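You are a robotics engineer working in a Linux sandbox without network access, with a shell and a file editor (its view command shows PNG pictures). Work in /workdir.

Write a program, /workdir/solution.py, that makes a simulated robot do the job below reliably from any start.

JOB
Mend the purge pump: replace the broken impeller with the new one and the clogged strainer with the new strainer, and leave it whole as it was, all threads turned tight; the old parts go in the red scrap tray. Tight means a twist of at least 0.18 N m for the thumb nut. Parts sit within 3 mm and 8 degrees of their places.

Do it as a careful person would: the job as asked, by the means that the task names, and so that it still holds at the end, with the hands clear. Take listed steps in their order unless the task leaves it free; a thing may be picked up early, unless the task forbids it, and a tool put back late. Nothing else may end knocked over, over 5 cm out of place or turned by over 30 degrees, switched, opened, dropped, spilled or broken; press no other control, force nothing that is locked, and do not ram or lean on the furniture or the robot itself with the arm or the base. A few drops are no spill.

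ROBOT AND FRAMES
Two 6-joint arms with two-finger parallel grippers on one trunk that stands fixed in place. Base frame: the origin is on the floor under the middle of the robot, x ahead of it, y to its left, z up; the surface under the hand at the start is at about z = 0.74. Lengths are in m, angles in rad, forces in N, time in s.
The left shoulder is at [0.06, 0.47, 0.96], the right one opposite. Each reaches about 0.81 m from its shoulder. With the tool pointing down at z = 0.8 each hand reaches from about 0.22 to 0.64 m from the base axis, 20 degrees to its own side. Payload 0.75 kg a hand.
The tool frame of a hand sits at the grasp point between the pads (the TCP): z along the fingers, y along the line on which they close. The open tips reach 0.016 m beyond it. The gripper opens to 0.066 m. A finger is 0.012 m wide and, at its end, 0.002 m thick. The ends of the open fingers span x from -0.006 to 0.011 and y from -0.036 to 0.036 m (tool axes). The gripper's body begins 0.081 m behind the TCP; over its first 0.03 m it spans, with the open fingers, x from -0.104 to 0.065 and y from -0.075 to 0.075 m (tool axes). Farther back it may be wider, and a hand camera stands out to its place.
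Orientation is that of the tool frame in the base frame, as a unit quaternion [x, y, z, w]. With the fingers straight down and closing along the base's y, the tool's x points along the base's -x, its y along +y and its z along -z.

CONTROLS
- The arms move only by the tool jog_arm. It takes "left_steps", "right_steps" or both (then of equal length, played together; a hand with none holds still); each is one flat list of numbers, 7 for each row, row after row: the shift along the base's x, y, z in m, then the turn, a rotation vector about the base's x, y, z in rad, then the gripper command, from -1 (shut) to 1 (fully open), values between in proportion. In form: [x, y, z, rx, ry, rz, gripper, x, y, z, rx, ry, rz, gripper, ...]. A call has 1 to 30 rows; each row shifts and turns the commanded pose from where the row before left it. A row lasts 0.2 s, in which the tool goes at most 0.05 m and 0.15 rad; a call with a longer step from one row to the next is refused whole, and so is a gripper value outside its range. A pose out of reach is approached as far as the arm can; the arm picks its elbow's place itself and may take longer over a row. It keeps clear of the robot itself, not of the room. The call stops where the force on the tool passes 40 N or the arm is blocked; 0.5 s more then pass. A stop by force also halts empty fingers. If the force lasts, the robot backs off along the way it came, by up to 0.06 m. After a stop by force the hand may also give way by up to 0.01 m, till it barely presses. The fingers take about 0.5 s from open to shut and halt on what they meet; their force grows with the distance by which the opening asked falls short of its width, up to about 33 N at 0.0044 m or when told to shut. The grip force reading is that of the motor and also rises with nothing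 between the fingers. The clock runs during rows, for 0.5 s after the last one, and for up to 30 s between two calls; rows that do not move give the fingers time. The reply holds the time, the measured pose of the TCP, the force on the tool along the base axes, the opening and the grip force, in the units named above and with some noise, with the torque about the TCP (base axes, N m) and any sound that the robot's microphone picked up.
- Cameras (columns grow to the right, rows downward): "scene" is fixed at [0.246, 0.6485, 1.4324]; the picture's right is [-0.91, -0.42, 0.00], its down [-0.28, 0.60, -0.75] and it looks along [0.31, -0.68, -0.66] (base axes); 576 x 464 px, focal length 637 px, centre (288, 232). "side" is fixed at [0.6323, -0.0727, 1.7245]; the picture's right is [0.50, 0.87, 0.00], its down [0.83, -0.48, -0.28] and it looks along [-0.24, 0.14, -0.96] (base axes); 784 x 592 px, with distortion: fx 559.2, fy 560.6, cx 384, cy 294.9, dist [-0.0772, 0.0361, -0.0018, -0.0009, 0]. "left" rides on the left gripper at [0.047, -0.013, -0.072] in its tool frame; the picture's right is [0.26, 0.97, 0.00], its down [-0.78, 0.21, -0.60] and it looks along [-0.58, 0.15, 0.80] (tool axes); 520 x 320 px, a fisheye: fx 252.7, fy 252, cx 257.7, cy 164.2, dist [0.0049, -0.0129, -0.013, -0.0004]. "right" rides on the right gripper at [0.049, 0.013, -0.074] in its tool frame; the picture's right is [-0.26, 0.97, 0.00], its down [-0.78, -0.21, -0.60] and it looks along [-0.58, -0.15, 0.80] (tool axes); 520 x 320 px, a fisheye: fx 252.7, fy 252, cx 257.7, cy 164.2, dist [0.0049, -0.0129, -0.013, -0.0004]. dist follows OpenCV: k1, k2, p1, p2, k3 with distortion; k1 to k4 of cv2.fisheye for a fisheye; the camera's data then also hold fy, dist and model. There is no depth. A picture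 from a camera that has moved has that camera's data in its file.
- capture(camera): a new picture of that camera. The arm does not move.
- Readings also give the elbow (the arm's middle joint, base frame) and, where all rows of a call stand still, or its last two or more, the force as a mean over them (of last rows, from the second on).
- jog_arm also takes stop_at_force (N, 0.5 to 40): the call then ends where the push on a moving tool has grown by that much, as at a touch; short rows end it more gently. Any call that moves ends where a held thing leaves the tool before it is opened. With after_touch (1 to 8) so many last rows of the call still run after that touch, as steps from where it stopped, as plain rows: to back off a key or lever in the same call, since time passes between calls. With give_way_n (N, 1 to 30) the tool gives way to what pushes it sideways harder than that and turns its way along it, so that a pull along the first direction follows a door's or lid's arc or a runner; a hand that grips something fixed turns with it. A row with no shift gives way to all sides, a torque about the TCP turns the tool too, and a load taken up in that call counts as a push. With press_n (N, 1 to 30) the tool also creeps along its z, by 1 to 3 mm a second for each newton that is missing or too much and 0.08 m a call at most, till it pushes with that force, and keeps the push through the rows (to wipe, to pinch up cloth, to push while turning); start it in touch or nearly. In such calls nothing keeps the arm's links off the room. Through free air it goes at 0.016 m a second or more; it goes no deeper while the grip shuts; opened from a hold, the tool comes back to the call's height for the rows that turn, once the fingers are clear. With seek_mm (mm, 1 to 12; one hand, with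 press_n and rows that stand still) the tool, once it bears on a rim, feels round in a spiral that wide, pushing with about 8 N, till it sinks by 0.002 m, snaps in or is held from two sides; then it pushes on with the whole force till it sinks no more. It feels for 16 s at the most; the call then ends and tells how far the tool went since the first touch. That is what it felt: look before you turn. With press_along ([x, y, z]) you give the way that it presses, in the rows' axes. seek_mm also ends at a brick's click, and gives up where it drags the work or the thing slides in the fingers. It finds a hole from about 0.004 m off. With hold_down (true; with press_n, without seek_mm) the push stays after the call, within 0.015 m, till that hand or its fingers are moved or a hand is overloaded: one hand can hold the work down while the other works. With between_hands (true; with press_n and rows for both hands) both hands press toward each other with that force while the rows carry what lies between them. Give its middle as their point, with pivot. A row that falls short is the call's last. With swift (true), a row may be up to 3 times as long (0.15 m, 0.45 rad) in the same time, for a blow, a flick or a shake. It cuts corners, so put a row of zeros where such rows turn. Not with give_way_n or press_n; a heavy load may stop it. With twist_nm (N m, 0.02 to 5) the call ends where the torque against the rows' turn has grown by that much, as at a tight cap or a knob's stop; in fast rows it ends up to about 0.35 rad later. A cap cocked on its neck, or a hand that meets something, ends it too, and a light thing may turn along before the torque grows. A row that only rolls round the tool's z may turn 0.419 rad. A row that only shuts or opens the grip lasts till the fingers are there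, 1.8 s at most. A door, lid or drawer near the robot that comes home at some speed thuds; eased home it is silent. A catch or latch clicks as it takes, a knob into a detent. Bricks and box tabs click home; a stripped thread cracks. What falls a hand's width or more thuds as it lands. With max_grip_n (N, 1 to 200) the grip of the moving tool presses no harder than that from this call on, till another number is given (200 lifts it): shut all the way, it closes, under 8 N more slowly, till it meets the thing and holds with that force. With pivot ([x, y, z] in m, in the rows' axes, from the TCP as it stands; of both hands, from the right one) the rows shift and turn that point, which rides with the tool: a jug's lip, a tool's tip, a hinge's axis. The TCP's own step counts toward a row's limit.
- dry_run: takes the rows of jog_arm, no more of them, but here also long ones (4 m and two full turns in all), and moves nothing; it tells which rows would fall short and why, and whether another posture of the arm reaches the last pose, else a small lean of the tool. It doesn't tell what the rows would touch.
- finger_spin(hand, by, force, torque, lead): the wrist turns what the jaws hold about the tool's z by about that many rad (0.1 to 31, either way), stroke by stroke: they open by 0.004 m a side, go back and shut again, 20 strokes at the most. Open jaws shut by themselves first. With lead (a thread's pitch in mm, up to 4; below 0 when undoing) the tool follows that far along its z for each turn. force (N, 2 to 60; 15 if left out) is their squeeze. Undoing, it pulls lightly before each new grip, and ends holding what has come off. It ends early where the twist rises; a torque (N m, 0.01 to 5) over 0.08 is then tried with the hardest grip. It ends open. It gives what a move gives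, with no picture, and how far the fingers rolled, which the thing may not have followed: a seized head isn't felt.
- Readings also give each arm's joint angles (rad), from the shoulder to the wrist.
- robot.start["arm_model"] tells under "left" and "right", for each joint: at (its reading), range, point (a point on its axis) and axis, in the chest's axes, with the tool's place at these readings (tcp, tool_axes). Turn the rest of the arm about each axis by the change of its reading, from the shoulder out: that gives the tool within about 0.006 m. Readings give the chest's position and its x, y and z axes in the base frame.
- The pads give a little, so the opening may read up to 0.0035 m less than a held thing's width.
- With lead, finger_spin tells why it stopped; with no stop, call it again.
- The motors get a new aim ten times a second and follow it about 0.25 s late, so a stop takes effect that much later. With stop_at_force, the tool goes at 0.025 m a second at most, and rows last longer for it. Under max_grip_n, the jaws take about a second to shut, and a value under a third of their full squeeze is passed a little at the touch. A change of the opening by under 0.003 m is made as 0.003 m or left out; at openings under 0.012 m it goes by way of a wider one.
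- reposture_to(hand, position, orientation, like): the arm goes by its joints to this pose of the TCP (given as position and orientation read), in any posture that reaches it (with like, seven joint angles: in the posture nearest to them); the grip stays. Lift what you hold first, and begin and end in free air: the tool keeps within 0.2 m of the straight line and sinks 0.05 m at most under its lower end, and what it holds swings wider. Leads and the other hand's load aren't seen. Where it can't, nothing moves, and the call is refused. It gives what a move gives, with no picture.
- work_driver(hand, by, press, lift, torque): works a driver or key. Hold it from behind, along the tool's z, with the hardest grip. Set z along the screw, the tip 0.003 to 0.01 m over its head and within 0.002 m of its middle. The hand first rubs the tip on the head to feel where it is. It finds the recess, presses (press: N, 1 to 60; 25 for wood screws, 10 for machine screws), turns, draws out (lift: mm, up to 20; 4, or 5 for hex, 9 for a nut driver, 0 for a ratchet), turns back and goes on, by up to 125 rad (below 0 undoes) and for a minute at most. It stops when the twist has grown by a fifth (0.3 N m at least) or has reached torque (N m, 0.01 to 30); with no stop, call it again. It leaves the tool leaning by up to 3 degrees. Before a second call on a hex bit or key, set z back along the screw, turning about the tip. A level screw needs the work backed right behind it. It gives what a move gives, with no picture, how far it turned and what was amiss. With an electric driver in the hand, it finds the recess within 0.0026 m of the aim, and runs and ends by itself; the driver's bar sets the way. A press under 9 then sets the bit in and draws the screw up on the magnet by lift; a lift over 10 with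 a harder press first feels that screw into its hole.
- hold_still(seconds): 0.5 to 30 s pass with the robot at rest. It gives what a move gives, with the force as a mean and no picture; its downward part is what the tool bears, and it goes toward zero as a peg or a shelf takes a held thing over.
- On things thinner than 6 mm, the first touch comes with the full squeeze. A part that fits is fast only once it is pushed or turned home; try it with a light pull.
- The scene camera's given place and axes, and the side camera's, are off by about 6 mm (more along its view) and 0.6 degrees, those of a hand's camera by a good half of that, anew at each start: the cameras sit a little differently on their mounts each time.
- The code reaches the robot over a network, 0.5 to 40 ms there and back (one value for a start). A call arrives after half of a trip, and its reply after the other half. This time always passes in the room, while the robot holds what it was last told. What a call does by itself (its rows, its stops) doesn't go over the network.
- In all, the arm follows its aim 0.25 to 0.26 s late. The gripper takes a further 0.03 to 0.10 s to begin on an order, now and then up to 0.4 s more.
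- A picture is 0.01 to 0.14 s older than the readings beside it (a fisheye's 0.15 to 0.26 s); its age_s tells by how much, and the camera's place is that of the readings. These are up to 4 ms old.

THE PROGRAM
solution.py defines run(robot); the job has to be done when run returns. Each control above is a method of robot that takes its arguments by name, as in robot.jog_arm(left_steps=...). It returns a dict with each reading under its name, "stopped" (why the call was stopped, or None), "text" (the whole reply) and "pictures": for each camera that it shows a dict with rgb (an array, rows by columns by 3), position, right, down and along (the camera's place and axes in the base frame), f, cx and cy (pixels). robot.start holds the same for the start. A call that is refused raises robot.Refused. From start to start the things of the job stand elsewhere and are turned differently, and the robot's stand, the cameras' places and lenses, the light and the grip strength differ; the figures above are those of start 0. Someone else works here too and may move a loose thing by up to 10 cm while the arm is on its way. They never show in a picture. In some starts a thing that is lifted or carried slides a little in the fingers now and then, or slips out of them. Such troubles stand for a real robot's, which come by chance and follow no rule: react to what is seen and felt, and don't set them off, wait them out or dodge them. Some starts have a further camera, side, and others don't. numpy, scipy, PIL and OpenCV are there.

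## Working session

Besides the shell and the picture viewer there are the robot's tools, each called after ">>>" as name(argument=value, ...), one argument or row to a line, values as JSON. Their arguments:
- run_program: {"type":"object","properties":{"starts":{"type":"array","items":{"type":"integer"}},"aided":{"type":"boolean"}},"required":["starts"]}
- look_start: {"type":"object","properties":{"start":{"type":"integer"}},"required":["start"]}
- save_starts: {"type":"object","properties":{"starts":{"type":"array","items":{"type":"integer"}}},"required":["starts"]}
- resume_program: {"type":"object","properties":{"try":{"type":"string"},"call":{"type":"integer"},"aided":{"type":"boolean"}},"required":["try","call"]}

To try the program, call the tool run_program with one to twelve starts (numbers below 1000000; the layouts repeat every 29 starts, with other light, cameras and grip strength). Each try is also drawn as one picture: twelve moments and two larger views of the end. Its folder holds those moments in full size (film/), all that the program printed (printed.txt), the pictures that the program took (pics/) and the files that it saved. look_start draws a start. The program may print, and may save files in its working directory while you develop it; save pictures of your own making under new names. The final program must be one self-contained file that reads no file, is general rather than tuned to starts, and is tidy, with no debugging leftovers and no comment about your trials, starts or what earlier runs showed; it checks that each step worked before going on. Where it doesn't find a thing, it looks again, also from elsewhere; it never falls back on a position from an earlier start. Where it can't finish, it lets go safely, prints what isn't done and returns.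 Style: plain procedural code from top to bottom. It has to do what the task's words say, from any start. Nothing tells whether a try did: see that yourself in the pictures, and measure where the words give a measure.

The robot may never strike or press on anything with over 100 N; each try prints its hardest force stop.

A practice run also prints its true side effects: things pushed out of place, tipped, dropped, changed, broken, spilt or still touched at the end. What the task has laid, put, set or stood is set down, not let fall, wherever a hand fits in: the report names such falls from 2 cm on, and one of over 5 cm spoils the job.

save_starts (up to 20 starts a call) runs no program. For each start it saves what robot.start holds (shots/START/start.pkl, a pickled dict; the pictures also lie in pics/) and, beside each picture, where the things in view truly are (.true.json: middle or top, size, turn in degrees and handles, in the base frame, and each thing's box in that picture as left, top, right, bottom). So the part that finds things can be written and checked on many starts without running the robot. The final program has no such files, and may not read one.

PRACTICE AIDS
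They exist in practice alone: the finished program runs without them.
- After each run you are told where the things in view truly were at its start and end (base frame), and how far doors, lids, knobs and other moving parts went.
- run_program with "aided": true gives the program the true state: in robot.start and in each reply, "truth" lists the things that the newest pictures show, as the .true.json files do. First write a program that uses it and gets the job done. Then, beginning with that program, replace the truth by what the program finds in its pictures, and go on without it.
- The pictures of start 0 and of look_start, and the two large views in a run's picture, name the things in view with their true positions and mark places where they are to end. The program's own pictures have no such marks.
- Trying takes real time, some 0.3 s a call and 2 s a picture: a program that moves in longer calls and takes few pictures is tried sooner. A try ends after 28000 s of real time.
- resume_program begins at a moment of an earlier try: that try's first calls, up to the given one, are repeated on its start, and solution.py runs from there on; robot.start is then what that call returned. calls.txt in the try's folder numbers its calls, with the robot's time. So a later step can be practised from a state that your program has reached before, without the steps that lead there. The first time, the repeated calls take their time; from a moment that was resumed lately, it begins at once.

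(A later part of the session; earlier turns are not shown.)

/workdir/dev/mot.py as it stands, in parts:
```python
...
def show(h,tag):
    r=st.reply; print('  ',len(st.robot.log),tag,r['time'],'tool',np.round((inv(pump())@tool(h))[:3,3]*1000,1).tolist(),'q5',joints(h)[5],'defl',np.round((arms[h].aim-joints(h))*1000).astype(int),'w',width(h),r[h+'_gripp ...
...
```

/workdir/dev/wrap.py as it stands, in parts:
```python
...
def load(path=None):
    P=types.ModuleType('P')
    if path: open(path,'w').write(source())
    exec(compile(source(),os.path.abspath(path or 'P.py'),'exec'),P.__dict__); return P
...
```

>>> run_program(
  starts=[135,136,137,138,139,140,141,142,143,144,145,146],
)

```text
start 135: the program ran to its end; ended at 924 s after 574 calls; force stops 0; side effects: none; picture: runs/036_start135/film.png
truly, at the start (base frame, m): purge pump body middle [0.316, -0.088, 0.793], turned -80.0 degrees; new impeller middle [0.476, 0.102, 0.762], turned -95.0 degrees; new strainer middle [0.36, 0.045, 0.763], turned -90.0 degrees; pump cover middle [0.316, -0.088, 0.826], turned -80.0 degrees; thumb nut middle [0.304, -0.023, 0.832], turned -80.0 degrees; thumb nut middle [0.328, -0.153, 0.832], turned -80.0 degrees; red scrap tray top [0.487, -0.066, 0.753], turned 92.0 degrees; red scrap tray middle [0.487, -0.066, 0.761], turned 92.0 degrees; purge pump parts board middle [0.38, -0.12, 0.744], turned -90.0 degrees; red long-sleeved top middle [0.45, 0.298, 0.768], its own corners (two of the hem, then the upper outer ends) [[0.463, 0.214, 0.744], [0.419, 0.223, 0.741], [0.377, 0.302, 0.755], [0.448, 0.358, 0.755]], the middle of its top edge [0.369, 0.319, 0.753], 15% lying open; folded teal t-shirt middle [0.323, -0.558, 0.771], turned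 -89.0 degrees
truly, at the end (base frame, m): purge pump body middle [0.319, -0.088, 0.793], turned -80.0 degrees; new impeller middle [0.315, -0.067, 0.816], turned -119.0 degrees; new strainer middle [0.324, -0.117, 0.817], turned -102.0 degrees; pump cover middle [0.319, -0.088, 0.826], turned -80.0 degrees; thumb nut middle [0.307, -0.023, 0.832], turned 89.0 degrees; thumb nut middle [0.331, -0.153, 0.832], turned 86.0 degrees; broken impeller middle [0.492, -0.038, 0.766], turned -91.0 degrees; clogged strainer middle [0.492, -0.093, 0.767], turned -91.0 degrees; red scrap tray top [0.489, -0.067, 0.753], turned 92.0 degrees; folded teal t-shirt middle [0.323, -0.558, 0.771], turned -89.0 degrees; folded teal t-shirt middle [0.316, -0.553, 0.75], turned -91.0 degrees; red long-sleeved top middle [0.45, 0.298, 0.768], its own corners (two of the hem, then the upper outer ends) [[0.463, 0.214, 0.744], [0.419, 0.223, 0.741], [0.377, 0.302, 0.755], [0.448, 0.358, 0.755]], the middle of its top edge [0.369, 0.319, 0.753], 15% lying open; yellow t-shirt middle [0.543, -0.545, 0.769], its own corners (two of the hem, then the upper outer ends) [[0.592, -0.565, 0.742], [0.526, -0.56, 0.741], [0.458, -0.565, 0.741], [0.609, -0.507, 0.741]], the middle of its top edge [0.489, -0.53, 0.762], 20% lying open; purge pump parts board middle [0.382, -0.121, 0.744], turned -90.0 degrees
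The pump is mended.

start 136: the program ran to its end; ended at 1035 s after 669 calls; force stops 0; side effects: none; picture: runs/036_start136/film.png
truly, at the start (base frame, m): purge pump body middle [0.461, 0.065, 0.793], turned -89.0 degrees; new impeller middle [0.518, 0.291, 0.762], turned 34.0 degrees; new strainer middle [0.441, 0.212, 0.763], turned -6.0 degrees; pump cover middle [0.461, 0.065, 0.826], turned -89.0 degrees; thumb nut middle [0.459, 0.131, 0.832], turned -89.0 degrees; thumb nut middle [0.462, -0.001, 0.832], turned -89.0 degrees; red scrap tray top [0.6, -0.205, 0.753], turned -90.0 degrees; purge pump parts board middle [0.53, 0.03, 0.744], turned -90.0 degrees; red scrap tray middle [0.6, -0.205, 0.761], turned -90.0 degrees; folded teal t-shirt middle [0.473, -0.408, 0.771], turned -89.0 degrees; folded teal t-shirt middle [0.467, -0.402, 0.75], turned -91.0 degrees
truly, at the end (base frame, m): purge pump body middle [0.464, 0.066, 0.793], turned -89.0 degrees; new impeller middle [0.464, 0.087, 0.816], turned 5.0 degrees; new strainer middle [0.465, 0.037, 0.817], turned -26.0 degrees; pump cover middle [0.465, 0.065, 0.826], turned -89.0 degrees; thumb nut middle [0.463, 0.132, 0.832], turned 36.0 degrees; thumb nut middle [0.465, 0.0, 0.832], turned 14.0 degrees; broken impeller middle [0.602, -0.179, 0.766], turned -114.0 degrees; clogged strainer middle [0.597, -0.23, 0.767], turned -115.0 degrees; red scrap tray top [0.601, -0.204, 0.753], turned -90.0 degrees; folded teal t-shirt middle [0.473, -0.408, 0.771], turned -89.0 degrees; folded teal t-shirt middle [0.467, -0.402, 0.75], turned -91.0 degrees; red long-sleeved top middle [0.6, 0.448, 0.768], its own corners (two of the hem, then the upper outer ends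) [[0.613, 0.364, 0.744], [0.569, 0.373, 0.741], [0.527, 0.452, 0.755], [0.598, 0.508, 0.755]], the middle of its top edge [0.519, 0.469, 0.753], 15% lying open
The pump is mended.

start 137: the program ran to its end; ended at 1083 s after 698 calls; force stops 0; side effects: none; picture: runs/036_start137/film.png
truly, at the start (base frame, m): purge pump body middle [0.471, 0.042, 0.793], turned -90.0 degrees; new impeller middle [0.617, 0.235, 0.762], turned -166.0 degrees; new strainer middle [0.457, 0.173, 0.763], turned 89.0 degrees; pump cover middle [0.471, 0.043, 0.826], turned -90.0 degrees; thumb nut middle [0.471, 0.108, 0.832], turned -90.0 degrees; thumb nut middle [0.471, -0.024, 0.832], turned -90.0 degrees; red scrap tray top [0.55, -0.155, 0.753], turned -90.0 degrees; purge pump parts board middle [0.48, 0.08, 0.744], turned -90.0 degrees; red scrap tray middle [0.55, -0.155, 0.761], turned -90.0 degrees; folded teal t-shirt middle [0.423, -0.358, 0.771], turned -89.0 degrees; folded teal t-shirt middle [0.417, -0.352, 0.75], turned -91.0 degrees; red long-sleeved top middle [0.55, 0.498, 0.768], its own corners (two of the hem, then the upper outer ends) [[0.563, 0.414, 0.744], [0.519, 0.423, 0.741], [0.477, 0.502, 0.755], [0.548, 0.558, 0.755]], the middle of its top edge [0.469, 0.519, 0.753], 15% lying open
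truly, at the end (base frame, m): purge pump body middle [0.476, 0.043, 0.793], turned -88.0 degrees; new impeller middle [0.475, 0.065, 0.816], turned 162.0 degrees; new strainer middle [0.476, 0.015, 0.817], turned 70.0 degrees; pump cover middle [0.476, 0.043, 0.826], turned -88.0 degrees; thumb nut middle [0.474, 0.109, 0.832], turned 60.0 degrees; thumb nut middle [0.478, -0.023, 0.832], turned 1.0 degrees; broken impeller middle [0.553, -0.177, 0.766], turned -113.0 degrees; clogged strainer middle [0.572, -0.124, 0.767], turned -105.0 degrees; red scrap tray top [0.551, -0.155, 0.753], turned -90.0 degrees; folded teal t-shirt middle [0.423, -0.358, 0.771], turned -89.0 degrees; folded teal t-shirt middle [0.417, -0.352, 0.75], turned -91.0 degrees; red long-sleeved top middle [0.55, 0.498, 0.768], its own corners (two of the hem, then the upper outer ends) [[0.563, 0.414, 0.744], [0.519, 0.423, 0.741], [0.477, 0.502, 0.755], [0.548, 0.558, 0.755]], the middle of its top edge [0.469, 0.519, 0.753], 15% lying open; yellow t-shirt middle [0.644, -0.345, 0.769], its own corners (two of the hem, then the upper outer ends) [[0.692, -0.365, 0.742], [0.626, -0.359, 0.741], [0.558, -0.365, 0.741], [0.709, -0.307, 0.741]], the middle of its top edge [0.589, -0.33, 0.762], 20% lying open; red scrap tray middle [0.551, -0.155, 0.761], turned -90.0 degrees
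The pump is mended.

start 138: the program ran to its end; ended at 1495 s after 909 calls; force stops 2, the hardest at 40 N; side effects: none; picture: runs/036_start138/film.png
truly, at the start (base frame, m): purge pump body middle [0.438, 0.02, 0.793], turned -92.0 degrees; new impeller middle [0.583, 0.165, 0.762], turned 89.0 degrees; new strainer middle [0.386, 0.242, 0.763], turned -159.0 degrees; pump cover middle [0.438, 0.02, 0.826], turned -92.0 degrees; thumb nut middle [0.441, 0.086, 0.832], turned -92.0 degrees; thumb nut middle [0.436, -0.046, 0.832], turned -92.0 degrees; red scrap tray top [0.5, -0.205, 0.753], turned -90.0 degrees; purge pump parts board middle [0.43, 0.03, 0.744], turned -90.0 degrees; red scrap tray middle [0.5, -0.205, 0.761], turned -90.0 degrees; folded teal t-shirt middle [0.373, -0.408, 0.771], turned -89.0 degrees; folded teal t-shirt middle [0.367, -0.402, 0.75], turned -91.0 degrees; red long-sleeved top middle [0.5, 0.448, 0.768], its own corners (two of the hem, then the upper outer ends) [[0.513, 0.364, 0.744], [0.469, 0.373, 0.741], [0.427, 0.452, 0.755], [0.498, 0.508, 0.755]], the middle of its top edge [0.419, 0.469, 0.753], 15% lying open
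truly, at the end (base frame, m): purge pump body middle [0.44, 0.02, 0.793], turned -93.0 degrees; new impeller middle [0.441, 0.042, 0.816], turned 67.0 degrees; new strainer middle [0.439, -0.008, 0.817], turned -176.0 degrees; pump cover middle [0.441, 0.021, 0.826], turned -93.0 degrees; thumb nut middle [0.444, 0.086, 0.832], turned 54.0 degrees; thumb nut middle [0.436, -0.046, 0.832], turned 100.0 degrees; broken impeller middle [0.535, -0.158, 0.766], turned -123.0 degrees; clogged strainer middle [0.531, -0.209, 0.767], turned -120.0 degrees; red scrap tray top [0.535, -0.183, 0.753], turned -91.0 degrees; folded teal t-shirt middle [0.375, -0.407, 0.771], turned -89.0 degrees; folded teal t-shirt middle [0.368, -0.402, 0.75], turned -92.0 degrees; red long-sleeved top middle [0.5, 0.448, 0.768], its own corners (two of the hem, then the upper outer ends) [[0.513, 0.364, 0.744], [0.469, 0.373, 0.741], [0.427, 0.452, 0.755], [0.498, 0.508, 0.755]], the middle of its top edge [0.419, 0.469, 0.753], 15% lying open; yellow t-shirt middle [0.594, -0.395, 0.769], its own corners (two of the hem, then the upper outer ends) [[0.642, -0.415, 0.742], [0.576, -0.409, 0.741], [0.508, -0.415, 0.741], [0.659, -0.357, 0.741]], the middle of its top edge [0.539, -0.38, 0.762], 20% lying open; red scrap tray middle [0.535, -0.183, 0.761], turned -91.0 degrees
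Trouble trying to screw the right nut tight: the right arm stopped in row 7 (right hand): the held thing left the tool; the commanded pose is now the measured one
Trouble trying to screw the right nut tight: the right arm stopped in row 3 (right hand): the force on the tool passed its limit at 40 N (the readings are from after the stop); the commanded pose is now the measured one
Trouble trying to screw the right nut tight: the right arm stopped in row 3 (right hand): the force on the tool passed its limit at 40 N (the readings are from after the stop); the commanded pose is now the measured one
The pump is mended.

start 139: the program ran to its end; ended at 1969 s after 933 calls; force stops 0; side effects: none; picture: runs/036_start139/film.png
truly, at the start (base frame, m): purge pump body middle [0.476, 0.039, 0.793], turned -64.0 degrees; new impeller middle [0.586, 0.265, 0.762], turned 176.0 degrees; new strainer middle [0.383, 0.194, 0.763], turned -172.0 degrees; pump cover middle [0.476, 0.039, 0.826], turned -64.0 degrees; thumb nut middle [0.446, 0.099, 0.832], turned -64.0 degrees; thumb nut middle [0.505, -0.02, 0.832], turned -64.0 degrees; red scrap tray top [0.55, -0.205, 0.753], turned -90.0 degrees; purge pump parts board middle [0.48, 0.03, 0.744], turned -90.0 degrees; red scrap tray middle [0.55, -0.205, 0.761], turned -90.0 degrees
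truly, at the end (base frame, m): purge pump body middle [0.413, -0.024, 0.793], turned -63.0 degrees; new impeller middle [0.403, -0.005, 0.816], turned 143.0 degrees; new strainer middle [0.426, -0.05, 0.817], turned 173.0 degrees; pump cover middle [0.413, -0.023, 0.826], turned -63.0 degrees; thumb nut middle [0.383, 0.034, 0.832], turned 81.0 degrees; thumb nut middle [1.577, 0.839, 0.013], turned -143.0 degrees; broken impeller middle [0.558, -0.229, 0.766], turned -90.0 degrees; clogged strainer middle [0.574, -0.175, 0.767], turned -80.0 degrees; red scrap tray top [0.553, -0.207, 0.753], turned -90.0 degrees; folded teal t-shirt middle [0.423, -0.408, 0.771], turned -89.0 degrees; folded teal t-shirt middle [0.417, -0.403, 0.75], turned -91.0 degrees; red long-sleeved top middle [0.55, 0.448, 0.768], its own corners (two of the hem, then the upper outer ends) [[0.563, 0.364, 0.744], [0.519, 0.373, 0.741], [0.477, 0.452, 0.755], [0.548, 0.508, 0.755]], the middle of its top edge [0.469, 0.469, 0.753], 15% lying open; red scrap tray middle [0.553, -0.207, 0.761], turned -90.0 degrees; yellow t-shirt middle [0.643, -0.395, 0.769], its own corners (two of the hem, then the upper outer ends) [[0.692, -0.415, 0.742], [0.626, -0.41, 0.741], [0.558, -0.415, 0.741], [0.709, -0.357, 0.741]], the middle of its top edge [0.589, -0.38, 0.762], 20% lying open
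Trouble trying to screw the right nut tight: the right arm stopped in row 5 (right hand): the held thing left the tool; the commanded pose is now the measured one
Trouble trying to screw the right nut tight: the right arm stopped in row 19 (right hand): the held thing left the tool; the commanded pose is now the measured one
Trouble trying to screw the right nut tight: the right nut is not to be seen
Trouble trying to screw the right nut tight: the right nut is not to be seen
Trouble trying to screw the right nut tight: the right nut is not to be seen
Trouble trying to screw the right nut tight: the right nut is not to be seen
Trouble trying to screw the right nut tight: the right nut is not to be seen
Not done: screw the right nut tight; put the pump back in its place

start 140: the program ran to its end; ended at 1041 s after 671 calls; force stops 0; side effects: none; picture: runs/036_start140/film.png
truly, at the start (base frame, m): purge pump body middle [0.376, 0.004, 0.793], turned -52.0 degrees; new impeller middle [0.441, 0.174, 0.762], turned -62.0 degrees; new strainer middle [0.405, 0.244, 0.763], turned -43.0 degrees; pump cover middle [0.376, 0.004, 0.826], turned -52.0 degrees; thumb nut middle [0.335, 0.055, 0.832], turned -52.0 degrees; thumb nut middle [0.417, -0.048, 0.832], turned -52.0 degrees; red scrap tray top [0.492, -0.206, 0.753], turned -91.0 degrees; purge pump parts board middle [0.426, 0.03, 0.744], turned -91.0 degrees; red scrap tray middle [0.492, -0.206, 0.761], turned -91.0 degrees; folded teal t-shirt middle [0.373, -0.408, 0.771], turned -89.0 degrees; folded teal t-shirt middle [0.367, -0.402, 0.75], turned -91.0 degrees; red long-sleeved top middle [0.5, 0.448, 0.768], its own corners (two of the hem, then the upper outer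 ends) [[0.513, 0.364, 0.744], [0.469, 0.373, 0.741], [0.427, 0.452, 0.755], [0.498, 0.508, 0.755]], the middle of its top edge [0.419, 0.469, 0.753], 15% lying open
truly, at the end (base frame, m): purge pump body middle [0.378, 0.006, 0.793], turned -51.0 degrees; new impeller middle [0.364, 0.023, 0.816], turned -80.0 degrees; new strainer middle [0.396, -0.016, 0.817], turned -65.0 degrees; pump cover middle [0.379, 0.006, 0.826], turned -51.0 degrees; thumb nut middle [0.337, 0.057, 0.832], turned 115.0 degrees; thumb nut middle [0.419, -0.046, 0.832], turned -134.0 degrees; broken impeller middle [0.493, -0.229, 0.766], turned -80.0 degrees; clogged strainer middle [0.512, -0.176, 0.767], turned -68.0 degrees; red scrap tray top [0.494, -0.205, 0.753], turned -91.0 degrees; folded teal t-shirt middle [0.373, -0.408, 0.771], turned -89.0 degrees; folded teal t-shirt middle [0.367, -0.402, 0.75], turned -91.0 degrees; red long-sleeved top middle [0.5, 0.448, 0.768], its own corners (two of the hem, then the upper outer ends) [[0.513, 0.364, 0.744], [0.469, 0.373, 0.741], [0.427, 0.452, 0.755], [0.498, 0.508, 0.755]], the middle of its top edge [0.419, 0.469, 0.753], 15% lying open; red scrap tray middle [0.494, -0.205, 0.761], turned -91.0 degrees; yellow t-shirt middle [0.594, -0.395, 0.769], its own corners (two of the hem, then the upper outer ends) [[0.642, -0.415, 0.742], [0.576, -0.409, 0.741], [0.508, -0.415, 0.741], [0.659, -0.357, 0.741]], the middle of its top edge [0.539, -0.38, 0.762], 20% lying open
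Trouble trying to screw the right nut tight: the right nut does not show where it was
The pump is mended.

start 141: the program ran to its end; ended at 1017 s after 652 calls; force stops 0; side effects: none; picture: runs/036_start141/film.png
truly, at the start (base frame, m): purge pump body middle [0.406, -0.014, 0.793], turned -53.0 degrees; new impeller middle [0.569, 0.058, 0.762], turned 15.0 degrees; new strainer middle [0.413, 0.174, 0.763], turned 44.0 degrees; pump cover middle [0.406, -0.014, 0.826], turned -53.0 degrees; thumb nut middle [0.366, 0.039, 0.832], turned -53.0 degrees; thumb nut middle [0.446, -0.067, 0.832], turned -53.0 degrees; red scrap tray top [0.5, -0.255, 0.753], turned -90.0 degrees; purge pump parts board middle [0.43, -0.02, 0.744], turned -90.0 degrees; red scrap tray middle [0.5, -0.255, 0.761], turned -90.0 degrees; folded teal t-shirt middle [0.373, -0.458, 0.771], turned -89.0 degrees; folded teal t-shirt middle [0.366, -0.453, 0.75], turned -91.0 degrees; red long-sleeved top middle [0.5, 0.398, 0.768], its own corners (two of the hem, then the upper outer ends) [[0.513, 0.314, 0.744], [0.469, 0.323, 0.741], [0.427, 0.402, 0.755], [0.498, 0.458, 0.755]], the middle of its top edge [0.419, 0.419, 0.753], 15% lying open; yellow t-shirt middle [0.593, -0.445, 0.769], its own corners (two of the hem, then the upper outer ends) [[0.642, -0.465, 0.742], [0.576, -0.46, 0.741], [0.508, -0.465, 0.741], [0.659, -0.407, 0.741]], the middle of its top edge [0.539, -0.43, 0.762], 20% lying open
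truly, at the end (base frame, m): purge pump body middle [0.386, -0.029, 0.793], turned -54.0 degrees; new impeller middle [0.374, -0.012, 0.816], turned -5.0 degrees; new strainer middle [0.404, -0.053, 0.817], turned 25.0 degrees; pump cover middle [0.387, -0.029, 0.826], turned -54.0 degrees; thumb nut middle [0.348, 0.024, 0.832], turned 89.0 degrees; thumb nut middle [0.425, -0.083, 0.832], turned -54.0 degrees; broken impeller middle [0.505, -0.23, 0.766], turned -80.0 degrees; clogged strainer middle [0.486, -0.283, 0.767], turned -78.0 degrees; red scrap tray top [0.504, -0.256, 0.753], turned -90.0 degrees; folded teal t-shirt middle [0.373, -0.458, 0.771], turned -89.0 degrees; folded teal t-shirt middle [0.366, -0.453, 0.75], turned -91.0 degrees; red long-sleeved top middle [0.5, 0.398, 0.768], its own corners (two of the hem, then the upper outer ends) [[0.513, 0.314, 0.744], [0.469, 0.323, 0.741], [0.427, 0.402, 0.755], [0.498, 0.458, 0.755]], the middle of its top edge [0.419, 0.419, 0.753], 15% lying open; red scrap tray middle [0.504, -0.256, 0.761], turned -90.0 degrees; yellow t-shirt middle [0.593, -0.445, 0.769], its own corners (two of the hem, then the upper outer ends) [[0.642, -0.465, 0.742], [0.576, -0.46, 0.741], [0.508, -0.465, 0.741], [0.659, -0.407, 0.741]], the middle of its top edge [0.539, -0.43, 0.762], 20% lying open
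The pump is mended.

start 142: the program ran to its end; ended at 1192 s after 800 calls; force stops 0; side effects: none; picture: runs/036_start142/film.png
truly, at the start (base frame, m): purge pump body middle [0.439, -0.008, 0.793], turned -56.0 degrees; new impeller middle [0.572, 0.111, 0.762], turned -96.0 degrees; new strainer middle [0.352, 0.161, 0.763], turned -170.0 degrees; pump cover middle [0.439, -0.008, 0.826], turned -56.0 degrees; thumb nut middle [0.403, 0.047, 0.832], turned -56.0 degrees; thumb nut middle [0.476, -0.063, 0.832], turned -56.0 degrees; red scrap tray top [0.486, -0.207, 0.753], turned -90.0 degrees; purge pump parts board middle [0.416, 0.028, 0.744], turned -90.0 degrees; red scrap tray middle [0.486, -0.207, 0.761], turned -90.0 degrees; folded teal t-shirt middle [0.373, -0.408, 0.771], turned -89.0 degrees; folded teal t-shirt middle [0.367, -0.402, 0.75], turned -91.0 degrees
truly, at the end (base frame, m): purge pump body middle [0.44, -0.011, 0.793], turned -61.0 degrees; new impeller middle [0.43, 0.007, 0.816], turned -118.0 degrees; new strainer middle [0.454, -0.036, 0.817], turned 180.0 degrees; pump cover middle [0.441, -0.01, 0.826], turned -61.0 degrees; thumb nut middle [0.408, 0.046, 0.832], turned 83.0 degrees; thumb nut middle [0.473, -0.069, 0.832], turned 89.0 degrees; broken impeller middle [0.487, -0.231, 0.766], turned -85.0 degrees; clogged strainer middle [0.507, -0.177, 0.767], turned -75.0 degrees; red scrap tray top [0.488, -0.207, 0.753], turned -90.0 degrees; folded teal t-shirt middle [0.373, -0.408, 0.771], turned -89.0 degrees; folded teal t-shirt middle [0.367, -0.402, 0.75], turned -91.0 degrees; red long-sleeved top middle [0.5, 0.448, 0.768], its own corners (two of the hem, then the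 upper outer ends) [[0.513, 0.364, 0.744], [0.469, 0.373, 0.741], [0.427, 0.452, 0.755], [0.498, 0.508, 0.755]], the middle of its top edge [0.419, 0.469, 0.753], 15% lying open; red scrap tray middle [0.488, -0.207, 0.761], turned -90.0 degrees; yellow t-shirt middle [0.594, -0.395, 0.769], its own corners (two of the hem, then the upper outer ends) [[0.642, -0.415, 0.742], [0.576, -0.409, 0.741], [0.508, -0.415, 0.741], [0.659, -0.357, 0.741]], the middle of its top edge [0.539, -0.38, 0.762], 20% lying open
Trouble trying to take off the right nut: the right arm stopped in row 5 (right hand): the held thing left the tool; the commanded pose is now the measured one
Trouble trying to take off the right nut: the right nut does not come free
The pump is mended.

start 143: the program ran to its end; ended at 1062 s after 687 calls; force stops 0; side effects: none; picture: runs/036_start143/film.png
truly, at the start (base frame, m): purge pump body middle [0.451, -0.107, 0.793], turned -90.0 degrees; new impeller middle [0.553, 0.118, 0.762], turned -127.0 degrees; new strainer middle [0.391, 0.154, 0.763], turned 29.0 degrees; pump cover middle [0.451, -0.107, 0.826], turned -90.0 degrees; thumb nut middle [0.451, -0.041, 0.832], turned -90.0 degrees; thumb nut middle [0.451, -0.173, 0.832], turned -90.0 degrees; red scrap tray top [0.5, -0.305, 0.753], turned -90.0 degrees; red scrap tray middle [0.5, -0.305, 0.761], turned -90.0 degrees; purge pump parts board middle [0.43, -0.07, 0.744], turned -90.0 degrees; folded teal t-shirt middle [0.373, -0.508, 0.771], turned -89.0 degrees; folded teal t-shirt middle [0.366, -0.503, 0.75], turned -91.0 degrees; red long-sleeved top middle [0.5, 0.348, 0.768], its own corners (two of the hem, then the upper outer ends) [[0.513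, 0.264, 0.744], [0.469, 0.273, 0.741], [0.427, 0.352, 0.755], [0.498, 0.408, 0.755]], the middle of its top edge [0.419, 0.369, 0.753], 15% lying open; yellow t-shirt middle [0.593, -0.495, 0.769], its own corners (two of the hem, then the upper outer ends) [[0.642, -0.515, 0.742], [0.576, -0.51, 0.741], [0.508, -0.515, 0.741], [0.659, -0.457, 0.741]], the middle of its top edge [0.539, -0.48, 0.762], 20% lying open
truly, at the end (base frame, m): purge pump body middle [0.448, -0.105, 0.793], turned -87.0 degrees; new impeller middle [0.446, -0.083, 0.816], turned -143.0 degrees; new strainer middle [0.45, -0.134, 0.817], turned 19.0 degrees; pump cover middle [0.448, -0.104, 0.826], turned -87.0 degrees; thumb nut middle [0.444, -0.039, 0.832], turned 24.0 degrees; thumb nut middle [0.451, -0.171, 0.832], turned 77.0 degrees; broken impeller middle [0.504, -0.327, 0.766], turned -126.0 degrees; clogged strainer middle [0.52, -0.273, 0.767], turned -116.0 degrees; red scrap tray top [0.501, -0.304, 0.753], turned -90.0 degrees; folded teal t-shirt middle [0.373, -0.508, 0.771], turned -89.0 degrees; folded teal t-shirt middle [0.366, -0.503, 0.75], turned -91.0 degrees; red long-sleeved top middle [0.5, 0.348, 0.768], its own corners (two of the hem, then the upper outer ends) [[0.513, 0.264, 0.744], [0.469, 0.273, 0.741], [0.427, 0.352, 0.755], [0.498, 0.408, 0.755]], the middle of its top edge [0.419, 0.369, 0.753], 15% lying open; red scrap tray middle [0.501, -0.304, 0.761], turned -90.0 degrees; yellow t-shirt middle [0.593, -0.495, 0.769], its own corners (two of the hem, then the upper outer ends) [[0.642, -0.515, 0.742], [0.576, -0.51, 0.741], [0.508, -0.515, 0.741], [0.659, -0.457, 0.741]], the middle of its top edge [0.539, -0.48, 0.762], 20% lying open
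The pump is mended.

start 144: the program ran to its end; ended at 1066 s after 694 calls; force stops 0; side effects: none; picture: runs/036_start144/film.png
truly, at the start (base frame, m): purge pump body middle [0.472, 0.046, 0.793], turned -74.0 degrees; new impeller middle [0.407, 0.267, 0.762], turned 73.0 degrees; new strainer middle [0.36, 0.162, 0.763], turned 47.0 degrees; pump cover middle [0.472, 0.046, 0.826], turned -74.0 degrees; thumb nut middle [0.454, 0.109, 0.832], turned -74.0 degrees; thumb nut middle [0.491, -0.017, 0.832], turned -74.0 degrees; red scrap tray top [0.5, -0.205, 0.753], turned -90.0 degrees; purge pump parts board middle [0.43, 0.03, 0.744], turned -90.0 degrees; red scrap tray middle [0.5, -0.205, 0.761], turned -90.0 degrees; folded teal t-shirt middle [0.373, -0.408, 0.771], turned -89.0 degrees
truly, at the end (base frame, m): purge pump body middle [0.471, 0.042, 0.793], turned -75.0 degrees; new impeller middle [0.465, 0.063, 0.816], turned 58.0 degrees; new strainer middle [0.478, 0.014, 0.817], turned 39.0 degrees; pump cover middle [0.471, 0.043, 0.826], turned -75.0 degrees; thumb nut middle [0.453, 0.106, 0.832], turned 81.0 degrees; thumb nut middle [0.488, -0.022, 0.832], turned -27.0 degrees; broken impeller middle [0.504, -0.179, 0.766], turned -95.0 degrees; clogged strainer middle [0.484, -0.234, 0.767], turned -94.0 degrees; red scrap tray top [0.503, -0.205, 0.753], turned -90.0 degrees; folded teal t-shirt middle [0.373, -0.408, 0.771], turned -89.0 degrees; folded teal t-shirt middle [0.367, -0.403, 0.75], turned -91.0 degrees; red long-sleeved top middle [0.5, 0.448, 0.768], its own corners (two of the hem, then the upper outer ends) [[0.513, 0.364, 0.744], [0.469, 0.373, 0.741], [0.427, 0.452, 0.755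], [0.498, 0.508, 0.755]], the middle of its top edge [0.419, 0.469, 0.753], 15% lying open; yellow t-shirt middle [0.593, -0.395, 0.769], its own corners (two of the hem, then the upper outer ends) [[0.642, -0.415, 0.742], [0.576, -0.41, 0.741], [0.508, -0.415, 0.741], [0.659, -0.357, 0.741]], the middle of its top edge [0.539, -0.38, 0.762], 20% lying open; red scrap tray middle [0.503, -0.205, 0.761], turned -90.0 degrees
The pump is mended.

start 145: the program ran to its end; ended at 946 s after 605 calls; force stops 0; side effects: none; picture: runs/036_start145/film.png
truly, at the start (base frame, m): purge pump body middle [0.377, 0.006, 0.793], turned -70.0 degrees; new impeller middle [0.442, 0.201, 0.762], turned -112.0 degrees; new strainer middle [0.416, -0.16, 0.763], turned -87.0 degrees; pump cover middle [0.377, 0.006, 0.826], turned -70.0 degrees; thumb nut middle [0.355, 0.068, 0.832], turned -70.0 degrees; thumb nut middle [0.399, -0.056, 0.832], turned -70.0 degrees; red scrap tray top [0.557, -0.109, 0.753], turned 28.0 degrees; purge pump parts board middle [0.43, -0.02, 0.744], turned -90.0 degrees; folded teal t-shirt middle [0.373, -0.458, 0.771], turned -89.0 degrees; red long-sleeved top middle [0.5, 0.398, 0.768], its own corners (two of the hem, then the upper outer ends) [[0.513, 0.314, 0.744], [0.469, 0.323, 0.741], [0.427, 0.402, 0.755], [0.498, 0.458, 0.755]], the middle of its top edge [0.419, 0.419, 0.753], 15% lying open; red scrap tray middle [0.557, -0.109, 0.761], turned 28.0 degrees; folded teal t-shirt middle [0.366, -0.453, 0.75], turned -91.0 degrees; yellow t-shirt middle [0.593, -0.445, 0.769], its own corners (two of the hem, then the upper outer ends) [[0.642, -0.465, 0.742], [0.576, -0.46, 0.741], [0.508, -0.465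, 0.741], [0.659, -0.407, 0.741]], the middle of its top edge [0.539, -0.43, 0.762], 20% lying open
truly, at the end (base frame, m): purge pump body middle [0.379, 0.005, 0.793], turned -69.0 degrees; new impeller middle [0.371, 0.025, 0.816], turned -130.0 degrees; new strainer middle [0.389, -0.022, 0.817], turned -75.0 degrees; pump cover middle [0.379, 0.004, 0.826], turned -69.0 degrees; thumb nut middle [0.355, 0.066, 0.832], turned 129.0 degrees; thumb nut middle [0.403, -0.057, 0.832], turned -38.0 degrees; broken impeller middle [0.539, -0.12, 0.766], turned -90.0 degrees; clogged strainer middle [0.594, -0.115, 0.767], turned -88.0 degrees; red scrap tray top [0.559, -0.11, 0.753], turned 28.0 degrees; folded teal t-shirt middle [0.373, -0.458, 0.771], turned -89.0 degrees; folded teal t-shirt middle [0.366, -0.453, 0.75], turned -91.0 degrees; red long-sleeved top middle [0.5, 0.398, 0.768], its own corners (two of the hem, then the upper outer ends) [[0.513, 0.314, 0.744], [0.469, 0.323, 0.741], [0.427, 0.402, 0.755], [0.498, 0.458, 0.755]], the middle of its top edge [0.419, 0.419, 0.753], 15% lying open; yellow t-shirt middle [0.593, -0.445, 0.769], its own corners (two of the hem, then the upper outer ends) [[0.642, -0.465, 0.742], [0.576, -0.46, 0.741], [0.508, -0.465, 0.741], [0.659, -0.407, 0.741]], the middle of its top edge [0.539, -0.43, 0.762], 20% lying open
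The pump is mended.

start 146: the program ran to its end; ended at 1156 s after 757 calls; force stops 0; side effects: none; picture: runs/036_start146/film.png
truly, at the start (base frame, m): purge pump body middle [0.417, 0.065, 0.793], turned -51.0 degrees; new impeller middle [0.467, 0.254, 0.762], turned -109.0 degrees; new strainer middle [0.413, 0.226, 0.763], turned -175.0 degrees; pump cover middle [0.417, 0.065, 0.826], turned -51.0 degrees; thumb nut middle [0.375, 0.116, 0.832], turned -51.0 degrees; thumb nut middle [0.458, 0.013, 0.832], turned -51.0 degrees; red scrap tray top [0.5, -0.155, 0.753], turned -90.0 degrees; purge pump parts board middle [0.43, 0.08, 0.744], turned -90.0 degrees; red scrap tray middle [0.5, -0.155, 0.761], turned -90.0 degrees; folded teal t-shirt middle [0.373, -0.358, 0.771], turned -89.0 degrees; folded teal t-shirt middle [0.367, -0.352, 0.75], turned -91.0 degrees
truly, at the end (base frame, m): purge pump body middle [0.421, 0.064, 0.793], turned -48.0 degrees; new impeller middle [0.407, 0.08, 0.816], turned -136.0 degrees; new strainer middle [0.44, 0.042, 0.817], turned 164.0 degrees; pump cover middle [0.423, 0.064, 0.826], turned -48.0 degrees; thumb nut middle [0.378, 0.113, 0.832], turned 124.0 degrees; thumb nut middle [0.465, 0.015, 0.832], turned -26.0 degrees; broken impeller middle [0.507, -0.174, 0.766], turned -76.0 degrees; clogged strainer middle [0.519, -0.121, 0.767], turned -66.0 degrees; red scrap tray top [0.506, -0.151, 0.753], turned -90.0 degrees; folded teal t-shirt middle [0.373, -0.358, 0.771], turned -89.0 degrees; folded teal t-shirt middle [0.367, -0.352, 0.75], turned -91.0 degrees; red long-sleeved top middle [0.5, 0.498, 0.768], its own corners (two of the hem, then the upper outer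 ends) [[0.513, 0.414, 0.744], [0.469, 0.423, 0.741], [0.427, 0.502, 0.755], [0.498, 0.558, 0.755]], the middle of its top edge [0.419, 0.519, 0.753], 15% lying open; yellow t-shirt middle [0.594, -0.345, 0.769], its own corners (two of the hem, then the upper outer ends) [[0.642, -0.365, 0.742], [0.576, -0.359, 0.741], [0.508, -0.365, 0.741], [0.659, -0.307, 0.741]], the middle of its top edge [0.539, -0.33, 0.762], 20% lying open; red scrap tray middle [0.506, -0.151, 0.761], turned -90.0 degrees; purge pump parts board middle [0.435, 0.083, 0.744], turned -90.0 degrees
Trouble trying to fit the cover: the cover does not go into its seat
Trouble trying to screw the right nut tight: the fingers did not close on the right nut
The pump is mended.
```

```bash
cd /workdir; for s in 138 139 142 146; do echo == $s; wc -l runs/036_start$s/calls.txt; ls runs/036_start$s; done; ls runs/036_start139/pics | grep png | tail -75 | tr '\n' ' '; head -3 runs/036_start139/calls.txt; cat runs/036_start139/pics/$(ls runs/036_start139/pics | grep json | tail -1) | head -50
```

```text
== 138
909 runs/036_start138/calls.txt
calls.txt
film
film.png
pics
printed.txt
solution.py
== 139
933 runs/036_start139/calls.txt
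calls.txt
film
film.png
pics
printed.txt
solution.py
== 142
800 runs/036_start142/calls.txt
calls.txt
film
film.png
pics
printed.txt
solution.py
== 146
757 runs/036_start146/calls.txt
calls.txt
film
film.png
pics
printed.txt
solution.py
793_left.png 795_left.png 802_right.png 804_right.png 806_right.png 808_right.png 811_left.png 813_left.png 815_left.png 819_right.png 822_right.png 825_right.png 828_right.png 831_right.png 833_right.png 835_right.png 837_right.png 839_right.png 842_right.png 844_right.png 846_right.png 849_left.png 851_left.png 854_right.png 856_right.png 860_left.png 863_left.png 871_right.png 873_right.png 875_right.png 877_right.png 880_left.png 882_left.png 884_left.png 887_right.png 890_right.png 893_right.png 895_right.png 897_right.png 899_right.png 903_left.png 906_left.png 910_right.png 912_right.png 916_left.png 918_left.png 921_right.png 923_right.png 926_left.png 928_left.png 936_right.png 938_right.png 940_right.png 942_right.png 945_left.png 947_left.png 949_left.png 952_right.png 955_right.png 958_right.png 960_right.png 962_right.png 964_right.png 968_left.png 971_left.png 974_left.png 976_left.png 979_right.png 981_right.png 984_right.png 986_right.png 989_left.png 991_left.png 993_left.png 996_left.png 1 3.2 s jog_arm
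2 7.0 s jog_arm
3 9.7 s jog_arm
{"position": [0.4048, 0.2392, 0.9664], "right": [0.2527, 0.9673, -0.0192], "down": [0.7596, -0.186, 0.6233], "along": [0.5994, -0.1721, -0.7817], "f": 252.7, "cx": 257.7, "cy": 164.2, "fy": 252.0, "dist": [0.0049, -0.0129, -0.013, -0.0004], "model": "fisheye", "age_s": 0.208}
```

View /workdir/runs/036_start138/film.png

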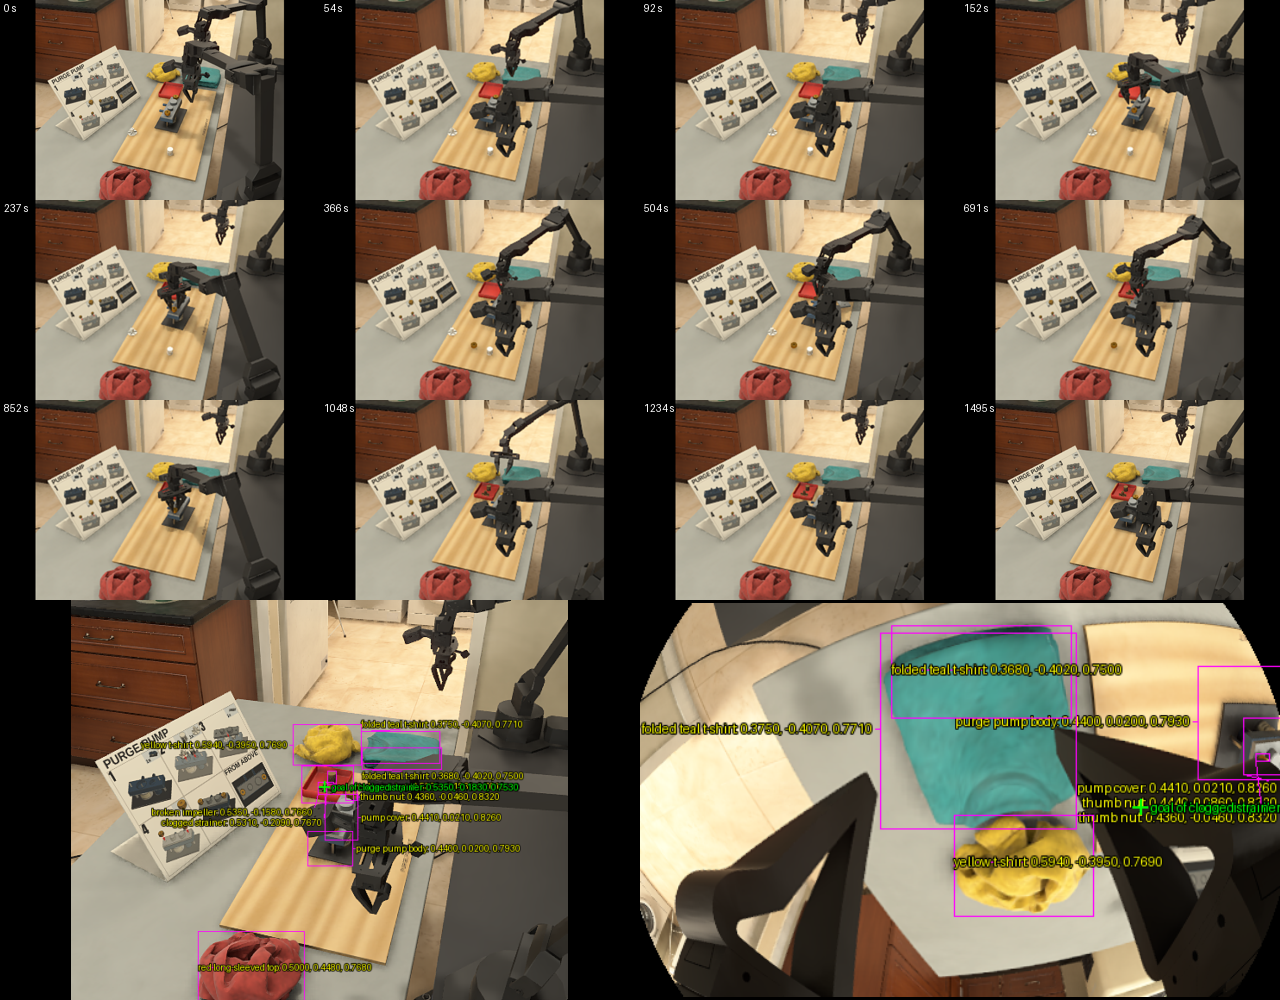

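```bash
cd /workdir; cat > /tmp/l.py <<'E'
import sys,glob,json,os
run=sys.argv[1]; lo,hi=int(sys.argv[2]),int(sys.argv[3])
caps=[l.split() for l in open(f'/workdir/runs/{run}/calls.txt') if 'capture' in l]
fs=sorted((f for f in glob.glob(f'/workdir/runs/{run}/pics/*.json') if not os.path.basename(f).startswith('000')),key=lambda f:int(os.path.basename(f).split('_')[0]))
print(len(caps),len(fs))
for c,f in zip(caps,fs):
    n=int(os.path.basename(f).split('_')[0])
    if lo<=n<=hi:
        j=json.load(open(f)); print(os.path.basename(f)[:-5],'call',c[0],c[1],j['position'],[round(x,2) for x in j['along']])
E
python3 /tmp/l.py 036_start138 620 900
```

```text
196 196
624_right call 570 879.6 [0.3595, -0.1623, 0.9027] [0.58, 0.07, -0.81]
626_right call 572 880.9 [0.3597, -0.1616, 0.875] [0.58, 0.07, -0.81]
629_right call 575 884.4 [0.3603, -0.1606, 0.8521] [0.58, 0.07, -0.81]
635_right call 581 890.5 [0.3591, -0.1617, 0.862] [0.57, 0.07, -0.82]
644_right call 589 902.6 [0.4282, -0.1183, 0.9832] [-0.34, 0.53, -0.77]
646_right call 591 908.5 [0.193, -0.2258, 1.0469] [0.55, -0.12, -0.83]
648_right call 593 911.2 [0.2849, -0.0595, 1.0463] [0.54, -0.12, -0.83]
650_right call 595 914.0 [0.4039, -0.2112, 1.046] [0.56, -0.12, -0.82]
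653_left call 598 919.9 [0.1914, 0.2283, 1.043] [0.62, 0.12, -0.78]
655_left call 600 922.7 [0.2805, 0.0557, 1.0447] [0.62, 0.12, -0.78]
657_left call 602 925.4 [0.4027, 0.2068, 1.0424] [0.62, 0.14, -0.77]
660_right call 605 937.0 [0.4761, -0.2239, 0.9627] [-0.46, 0.43, -0.77]
663_right call 607 945.2 [0.3587, -0.214, 0.9651] [0.53, 0.27, -0.81]
666_right call 610 956.6 [0.4498, -0.2214, 0.9104] [-0.14, 0.0, -0.99]
668_right call 612 958.1 [0.4497, -0.2085, 0.8814] [-0.14, 0.02, -0.99]
675_right call 619 966.1 [0.4572, -0.2037, 0.8803] [-0.13, 0.04, -0.99]
684_right call 628 983.8 [0.4291, -0.119, 0.9857] [-0.34, 0.54, -0.77]
686_right call 630 989.8 [0.1923, -0.2267, 1.1236] [0.55, -0.11, -0.83]
688_right call 632 992.5 [0.2843, -0.0608, 1.1226] [0.55, -0.11, -0.83]
691_right call 634 995.3 [0.4041, -0.2106, 1.1205] [0.56, -0.11, -0.82]
694_left call 637 1001.2 [0.1931, 0.2288, 1.1172] [0.62, 0.13, -0.78]
696_left call 639 1004.0 [0.2803, 0.0555, 1.1186] [0.62, 0.12, -0.78]
698_left call 641 1006.8 [0.4041, 0.2056, 1.1176] [0.61, 0.14, -0.78]
701_right call 644 1015.8 [0.4211, -0.1139, 0.968] [-0.03, -0.56, -0.83]
703_right call 646 1023.9 [0.3626, -0.2169, 0.9659] [0.53, 0.27, -0.8]
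705_right call 648 1034.4 [0.4511, -0.2206, 0.9119] [-0.15, -0.01, -0.99]
707_right call 650 1035.9 [0.455, -0.2091, 0.8756] [-0.2, 0.03, -0.98]
710_right call 653 1039.1 [0.462, -0.2072, 0.8751] [-0.19, 0.07, -0.98]
721_right call 663 1058.1 [0.4296, -0.1198, 0.984] [-0.35, 0.54, -0.77]
723_right call 665 1064.1 [0.1928, -0.2277, 1.0984] [0.55, -0.12, -0.83]
725_right call 667 1066.9 [0.2848, -0.0594, 1.097] [0.55, -0.12, -0.83]
727_right call 669 1069.7 [0.4042, -0.2111, 1.0974] [0.56, -0.11, -0.82]
730_left call 672 1075.6 [0.1912, 0.2268, 1.0921] [0.62, 0.12, -0.78]
732_left call 674 1078.4 [0.282, 0.0548, 1.0925] [0.61, 0.13, -0.78]
734_left call 676 1081.2 [0.4027, 0.2064, 1.0918] [0.61, 0.14, -0.78]
737_right call 679 1092.6 [0.4794, -0.2273, 0.9626] [-0.46, 0.43, -0.77]
739_right call 681 1101.0 [0.3621, -0.217, 0.9655] [0.53, 0.27, -0.8]
742_right call 683 1111.7 [0.4498, -0.2228, 0.9103] [-0.14, 0.0, -0.99]
744_right call 685 1113.2 [0.4541, -0.2136, 0.8747] [-0.17, 0.06, -0.98]
747_right call 688 1116.5 [0.4567, -0.2131, 0.8598] [-0.2, 0.09, -0.98]
754_right call 695 1125.6 [0.4485, -0.2117, 0.8793] [-0.12, 0.05, -0.99]
765_right call 706 1149.4 [0.1926, -0.2269, 1.0749] [0.55, -0.12, -0.83]
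767_right call 708 1152.2 [0.2862, -0.0612, 1.0744] [0.54, -0.12, -0.83]
769_right call 710 1155.0 [0.405, -0.2106, 1.0713] [0.56, -0.11, -0.82]
772_left call 713 1160.9 [0.192, 0.227, 1.0677] [0.61, 0.12, -0.78]
774_left call 715 1163.7 [0.2819, 0.055, 1.0677] [0.62, 0.13, -0.78]
776_left call 717 1166.4 [0.4031, 0.2058, 1.0667] [0.61, 0.14, -0.78]
780_right call 720 1175.3 [0.3847, -0.0819, 0.9678] [0.02, -0.56, -0.83]
782_right call 722 1183.3 [0.3365, -0.1903, 0.9654] [0.5, 0.32, -0.8]
785_right call 725 1192.0 [0.4174, -0.1504, 0.9156] [0.03, -0.14, -0.99]
787_right call 727 1193.5 [0.4073, -0.1447, 0.8812] [0.02, -0.14, -0.99]
789_right call 729 1195.6 [0.4075, -0.1439, 0.8627] [0.02, -0.15, -0.99]
794_right call 734 1202.4 [0.4059, -0.1456, 0.887] [0.02, -0.13, -0.99]
805_right call 745 1225.0 [0.1924, -0.2258, 1.0496] [0.55, -0.12, -0.83]
807_right call 747 1227.7 [0.2854, -0.0583, 1.0459] [0.54, -0.12, -0.83]
809_right call 749 1230.5 [0.4055, -0.2104, 1.0464] [0.56, -0.12, -0.82]
813_left call 752 1236.4 [0.1909, 0.2278, 1.0427] [0.62, 0.12, -0.78]
815_left call 754 1239.2 [0.278, 0.0556, 1.044] [0.62, 0.12, -0.78]
817_left call 756 1242.0 [0.4021, 0.2065, 1.0436] [0.62, 0.14, -0.78]
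820_right call 759 1253.3 [0.4493, -0.1905, 0.9638] [-0.5, 0.38, -0.78]
822_right call 761 1261.0 [0.33, -0.1931, 0.966] [0.5, 0.32, -0.8]
825_right call 764 1270.5 [0.3681, -0.1177, 0.9063] [0.28, -0.49, -0.82]
827_right call 766 1272.0 [0.3654, -0.1177, 0.8719] [0.3, -0.48, -0.82]
829_right call 768 1274.3 [0.366, -0.1174, 0.8508] [0.3, -0.49, -0.82]
833_right call 772 1279.4 [0.3651, -0.1178, 0.8697] [0.3, -0.48, -0.82]
842_right call 781 1296.1 [0.359, -0.1597, 0.8885] [0.59, 0.03, -0.81]
846_right call 784 1300.3 [0.36, -0.1632, 0.9021] [0.58, 0.07, -0.81]
848_right call 786 1301.5 [0.3606, -0.1626, 0.8733] [0.58, 0.07, -0.81]
850_right call 788 1303.8 [0.3612, -0.1624, 0.8519] [0.58, 0.06, -0.82]
853_right call 791 1306.8 [0.3602, -0.1621, 0.8614] [0.58, 0.06, -0.81]
856_right call 794 1314.0 [0.4311, -0.119, 0.9619] [-0.35, 0.55, -0.76]
858_right call 796 1316.1 [0.4312, -0.1215, 0.9446] [-0.34, 0.54, -0.77]
866_right call 804 1324.3 [0.4318, -0.1181, 0.9287] [-0.35, 0.53, -0.77]
870_right call 808 1327.5 [0.4319, -0.1179, 0.929] [-0.35, 0.53, -0.77]
882_right call 820 1348.3 [0.4312, -0.1165, 0.927] [-0.35, 0.54, -0.77]
897_right call 834 1371.2 [0.4326, -0.1151, 0.9279] [-0.35, 0.53, -0.77]
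```

```bash
cd /workdir; cat > /tmp/f.py <<'E'
import sys,cv2,numpy as np,glob
run=sys.argv[1]; ims=[]
for n in sys.argv[2:]:
    f=glob.glob(f'/workdir/runs/{run}/pics/{int(n):03d}_*.png')[0]; im=cv2.imread(f); im=(255*(im/255.)**.75).astype(np.uint8); cv2.putText(im,n,(3,15),0,.5,(0,255,0),1); ims.append(im)
ims+=[0*ims[0]]*(-len(ims)%3); cv2.imwrite('/workdir/dev/show.png',np.vstack([np.hstack(ims[i:i+3]) for i in range(0,len(ims),3)]))
E
python3 /tmp/f.py 036_start138 635 644 660 663 666 668 675 707 710 744 747 754; sed -n 608,665p runs/036_start138/calls.txt | tr '\n' ';'
```

```text
608 950.8 s jog_arm;609 956.6 s jog_arm;610 956.6 s capture;611 958.1 s jog_arm;612 958.1 s capture;613 959.4 s jog_arm;614 960.5 s jog_arm;615 961.6 s jog_arm;616 962.8 s jog_arm;617 963.9 s jog_arm;618 966.1 s jog_arm;619 966.1 s capture;620 967.4 s jog_arm;621 968.4 s jog_arm;622 969.1 s jog_arm;623 972.1 s jog_arm;624 972.8 s jog_arm;625 973.9 s jog_arm;626 980.5 s jog_arm;627 983.8 s jog_arm;628 983.8 s capture;629 989.7 s jog_arm;630 989.8 s capture;631 992.5 s jog_arm;632 992.5 s capture;633 995.3 s jog_arm;634 995.3 s capture;635 998.5 s jog_arm;636 1001.2 s jog_arm;637 1001.2 s capture;638 1004.0 s jog_arm;639 1004.0 s capture;640 1006.7 s jog_arm;641 1006.8 s capture;642 1012.1 s jog_arm;643 1015.8 s jog_arm;644 1015.8 s capture;645 1023.9 s jog_arm;646 1023.9 s capture;647 1034.4 s jog_arm;648 1034.4 s capture;649 1035.9 s jog_arm;650 1035.9 s capture;651 1037.2 s jog_arm;652 1039.1 s jog_arm;653 1039.1 s capture;654 1040.4 s jog_arm;655 1041.6 s jog_arm;656 1042.7 s jog_arm;657 1043.4 s jog_arm;658 1046.3 s jog_arm;659 1047.0 s jog_arm;660 1048.2 s jog_arm;661 1054.8 s jog_arm;662 1058.1 s jog_arm;663 1058.1 s capture;664 1064.1 s jog_arm;665 1064.1 s capture;
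```

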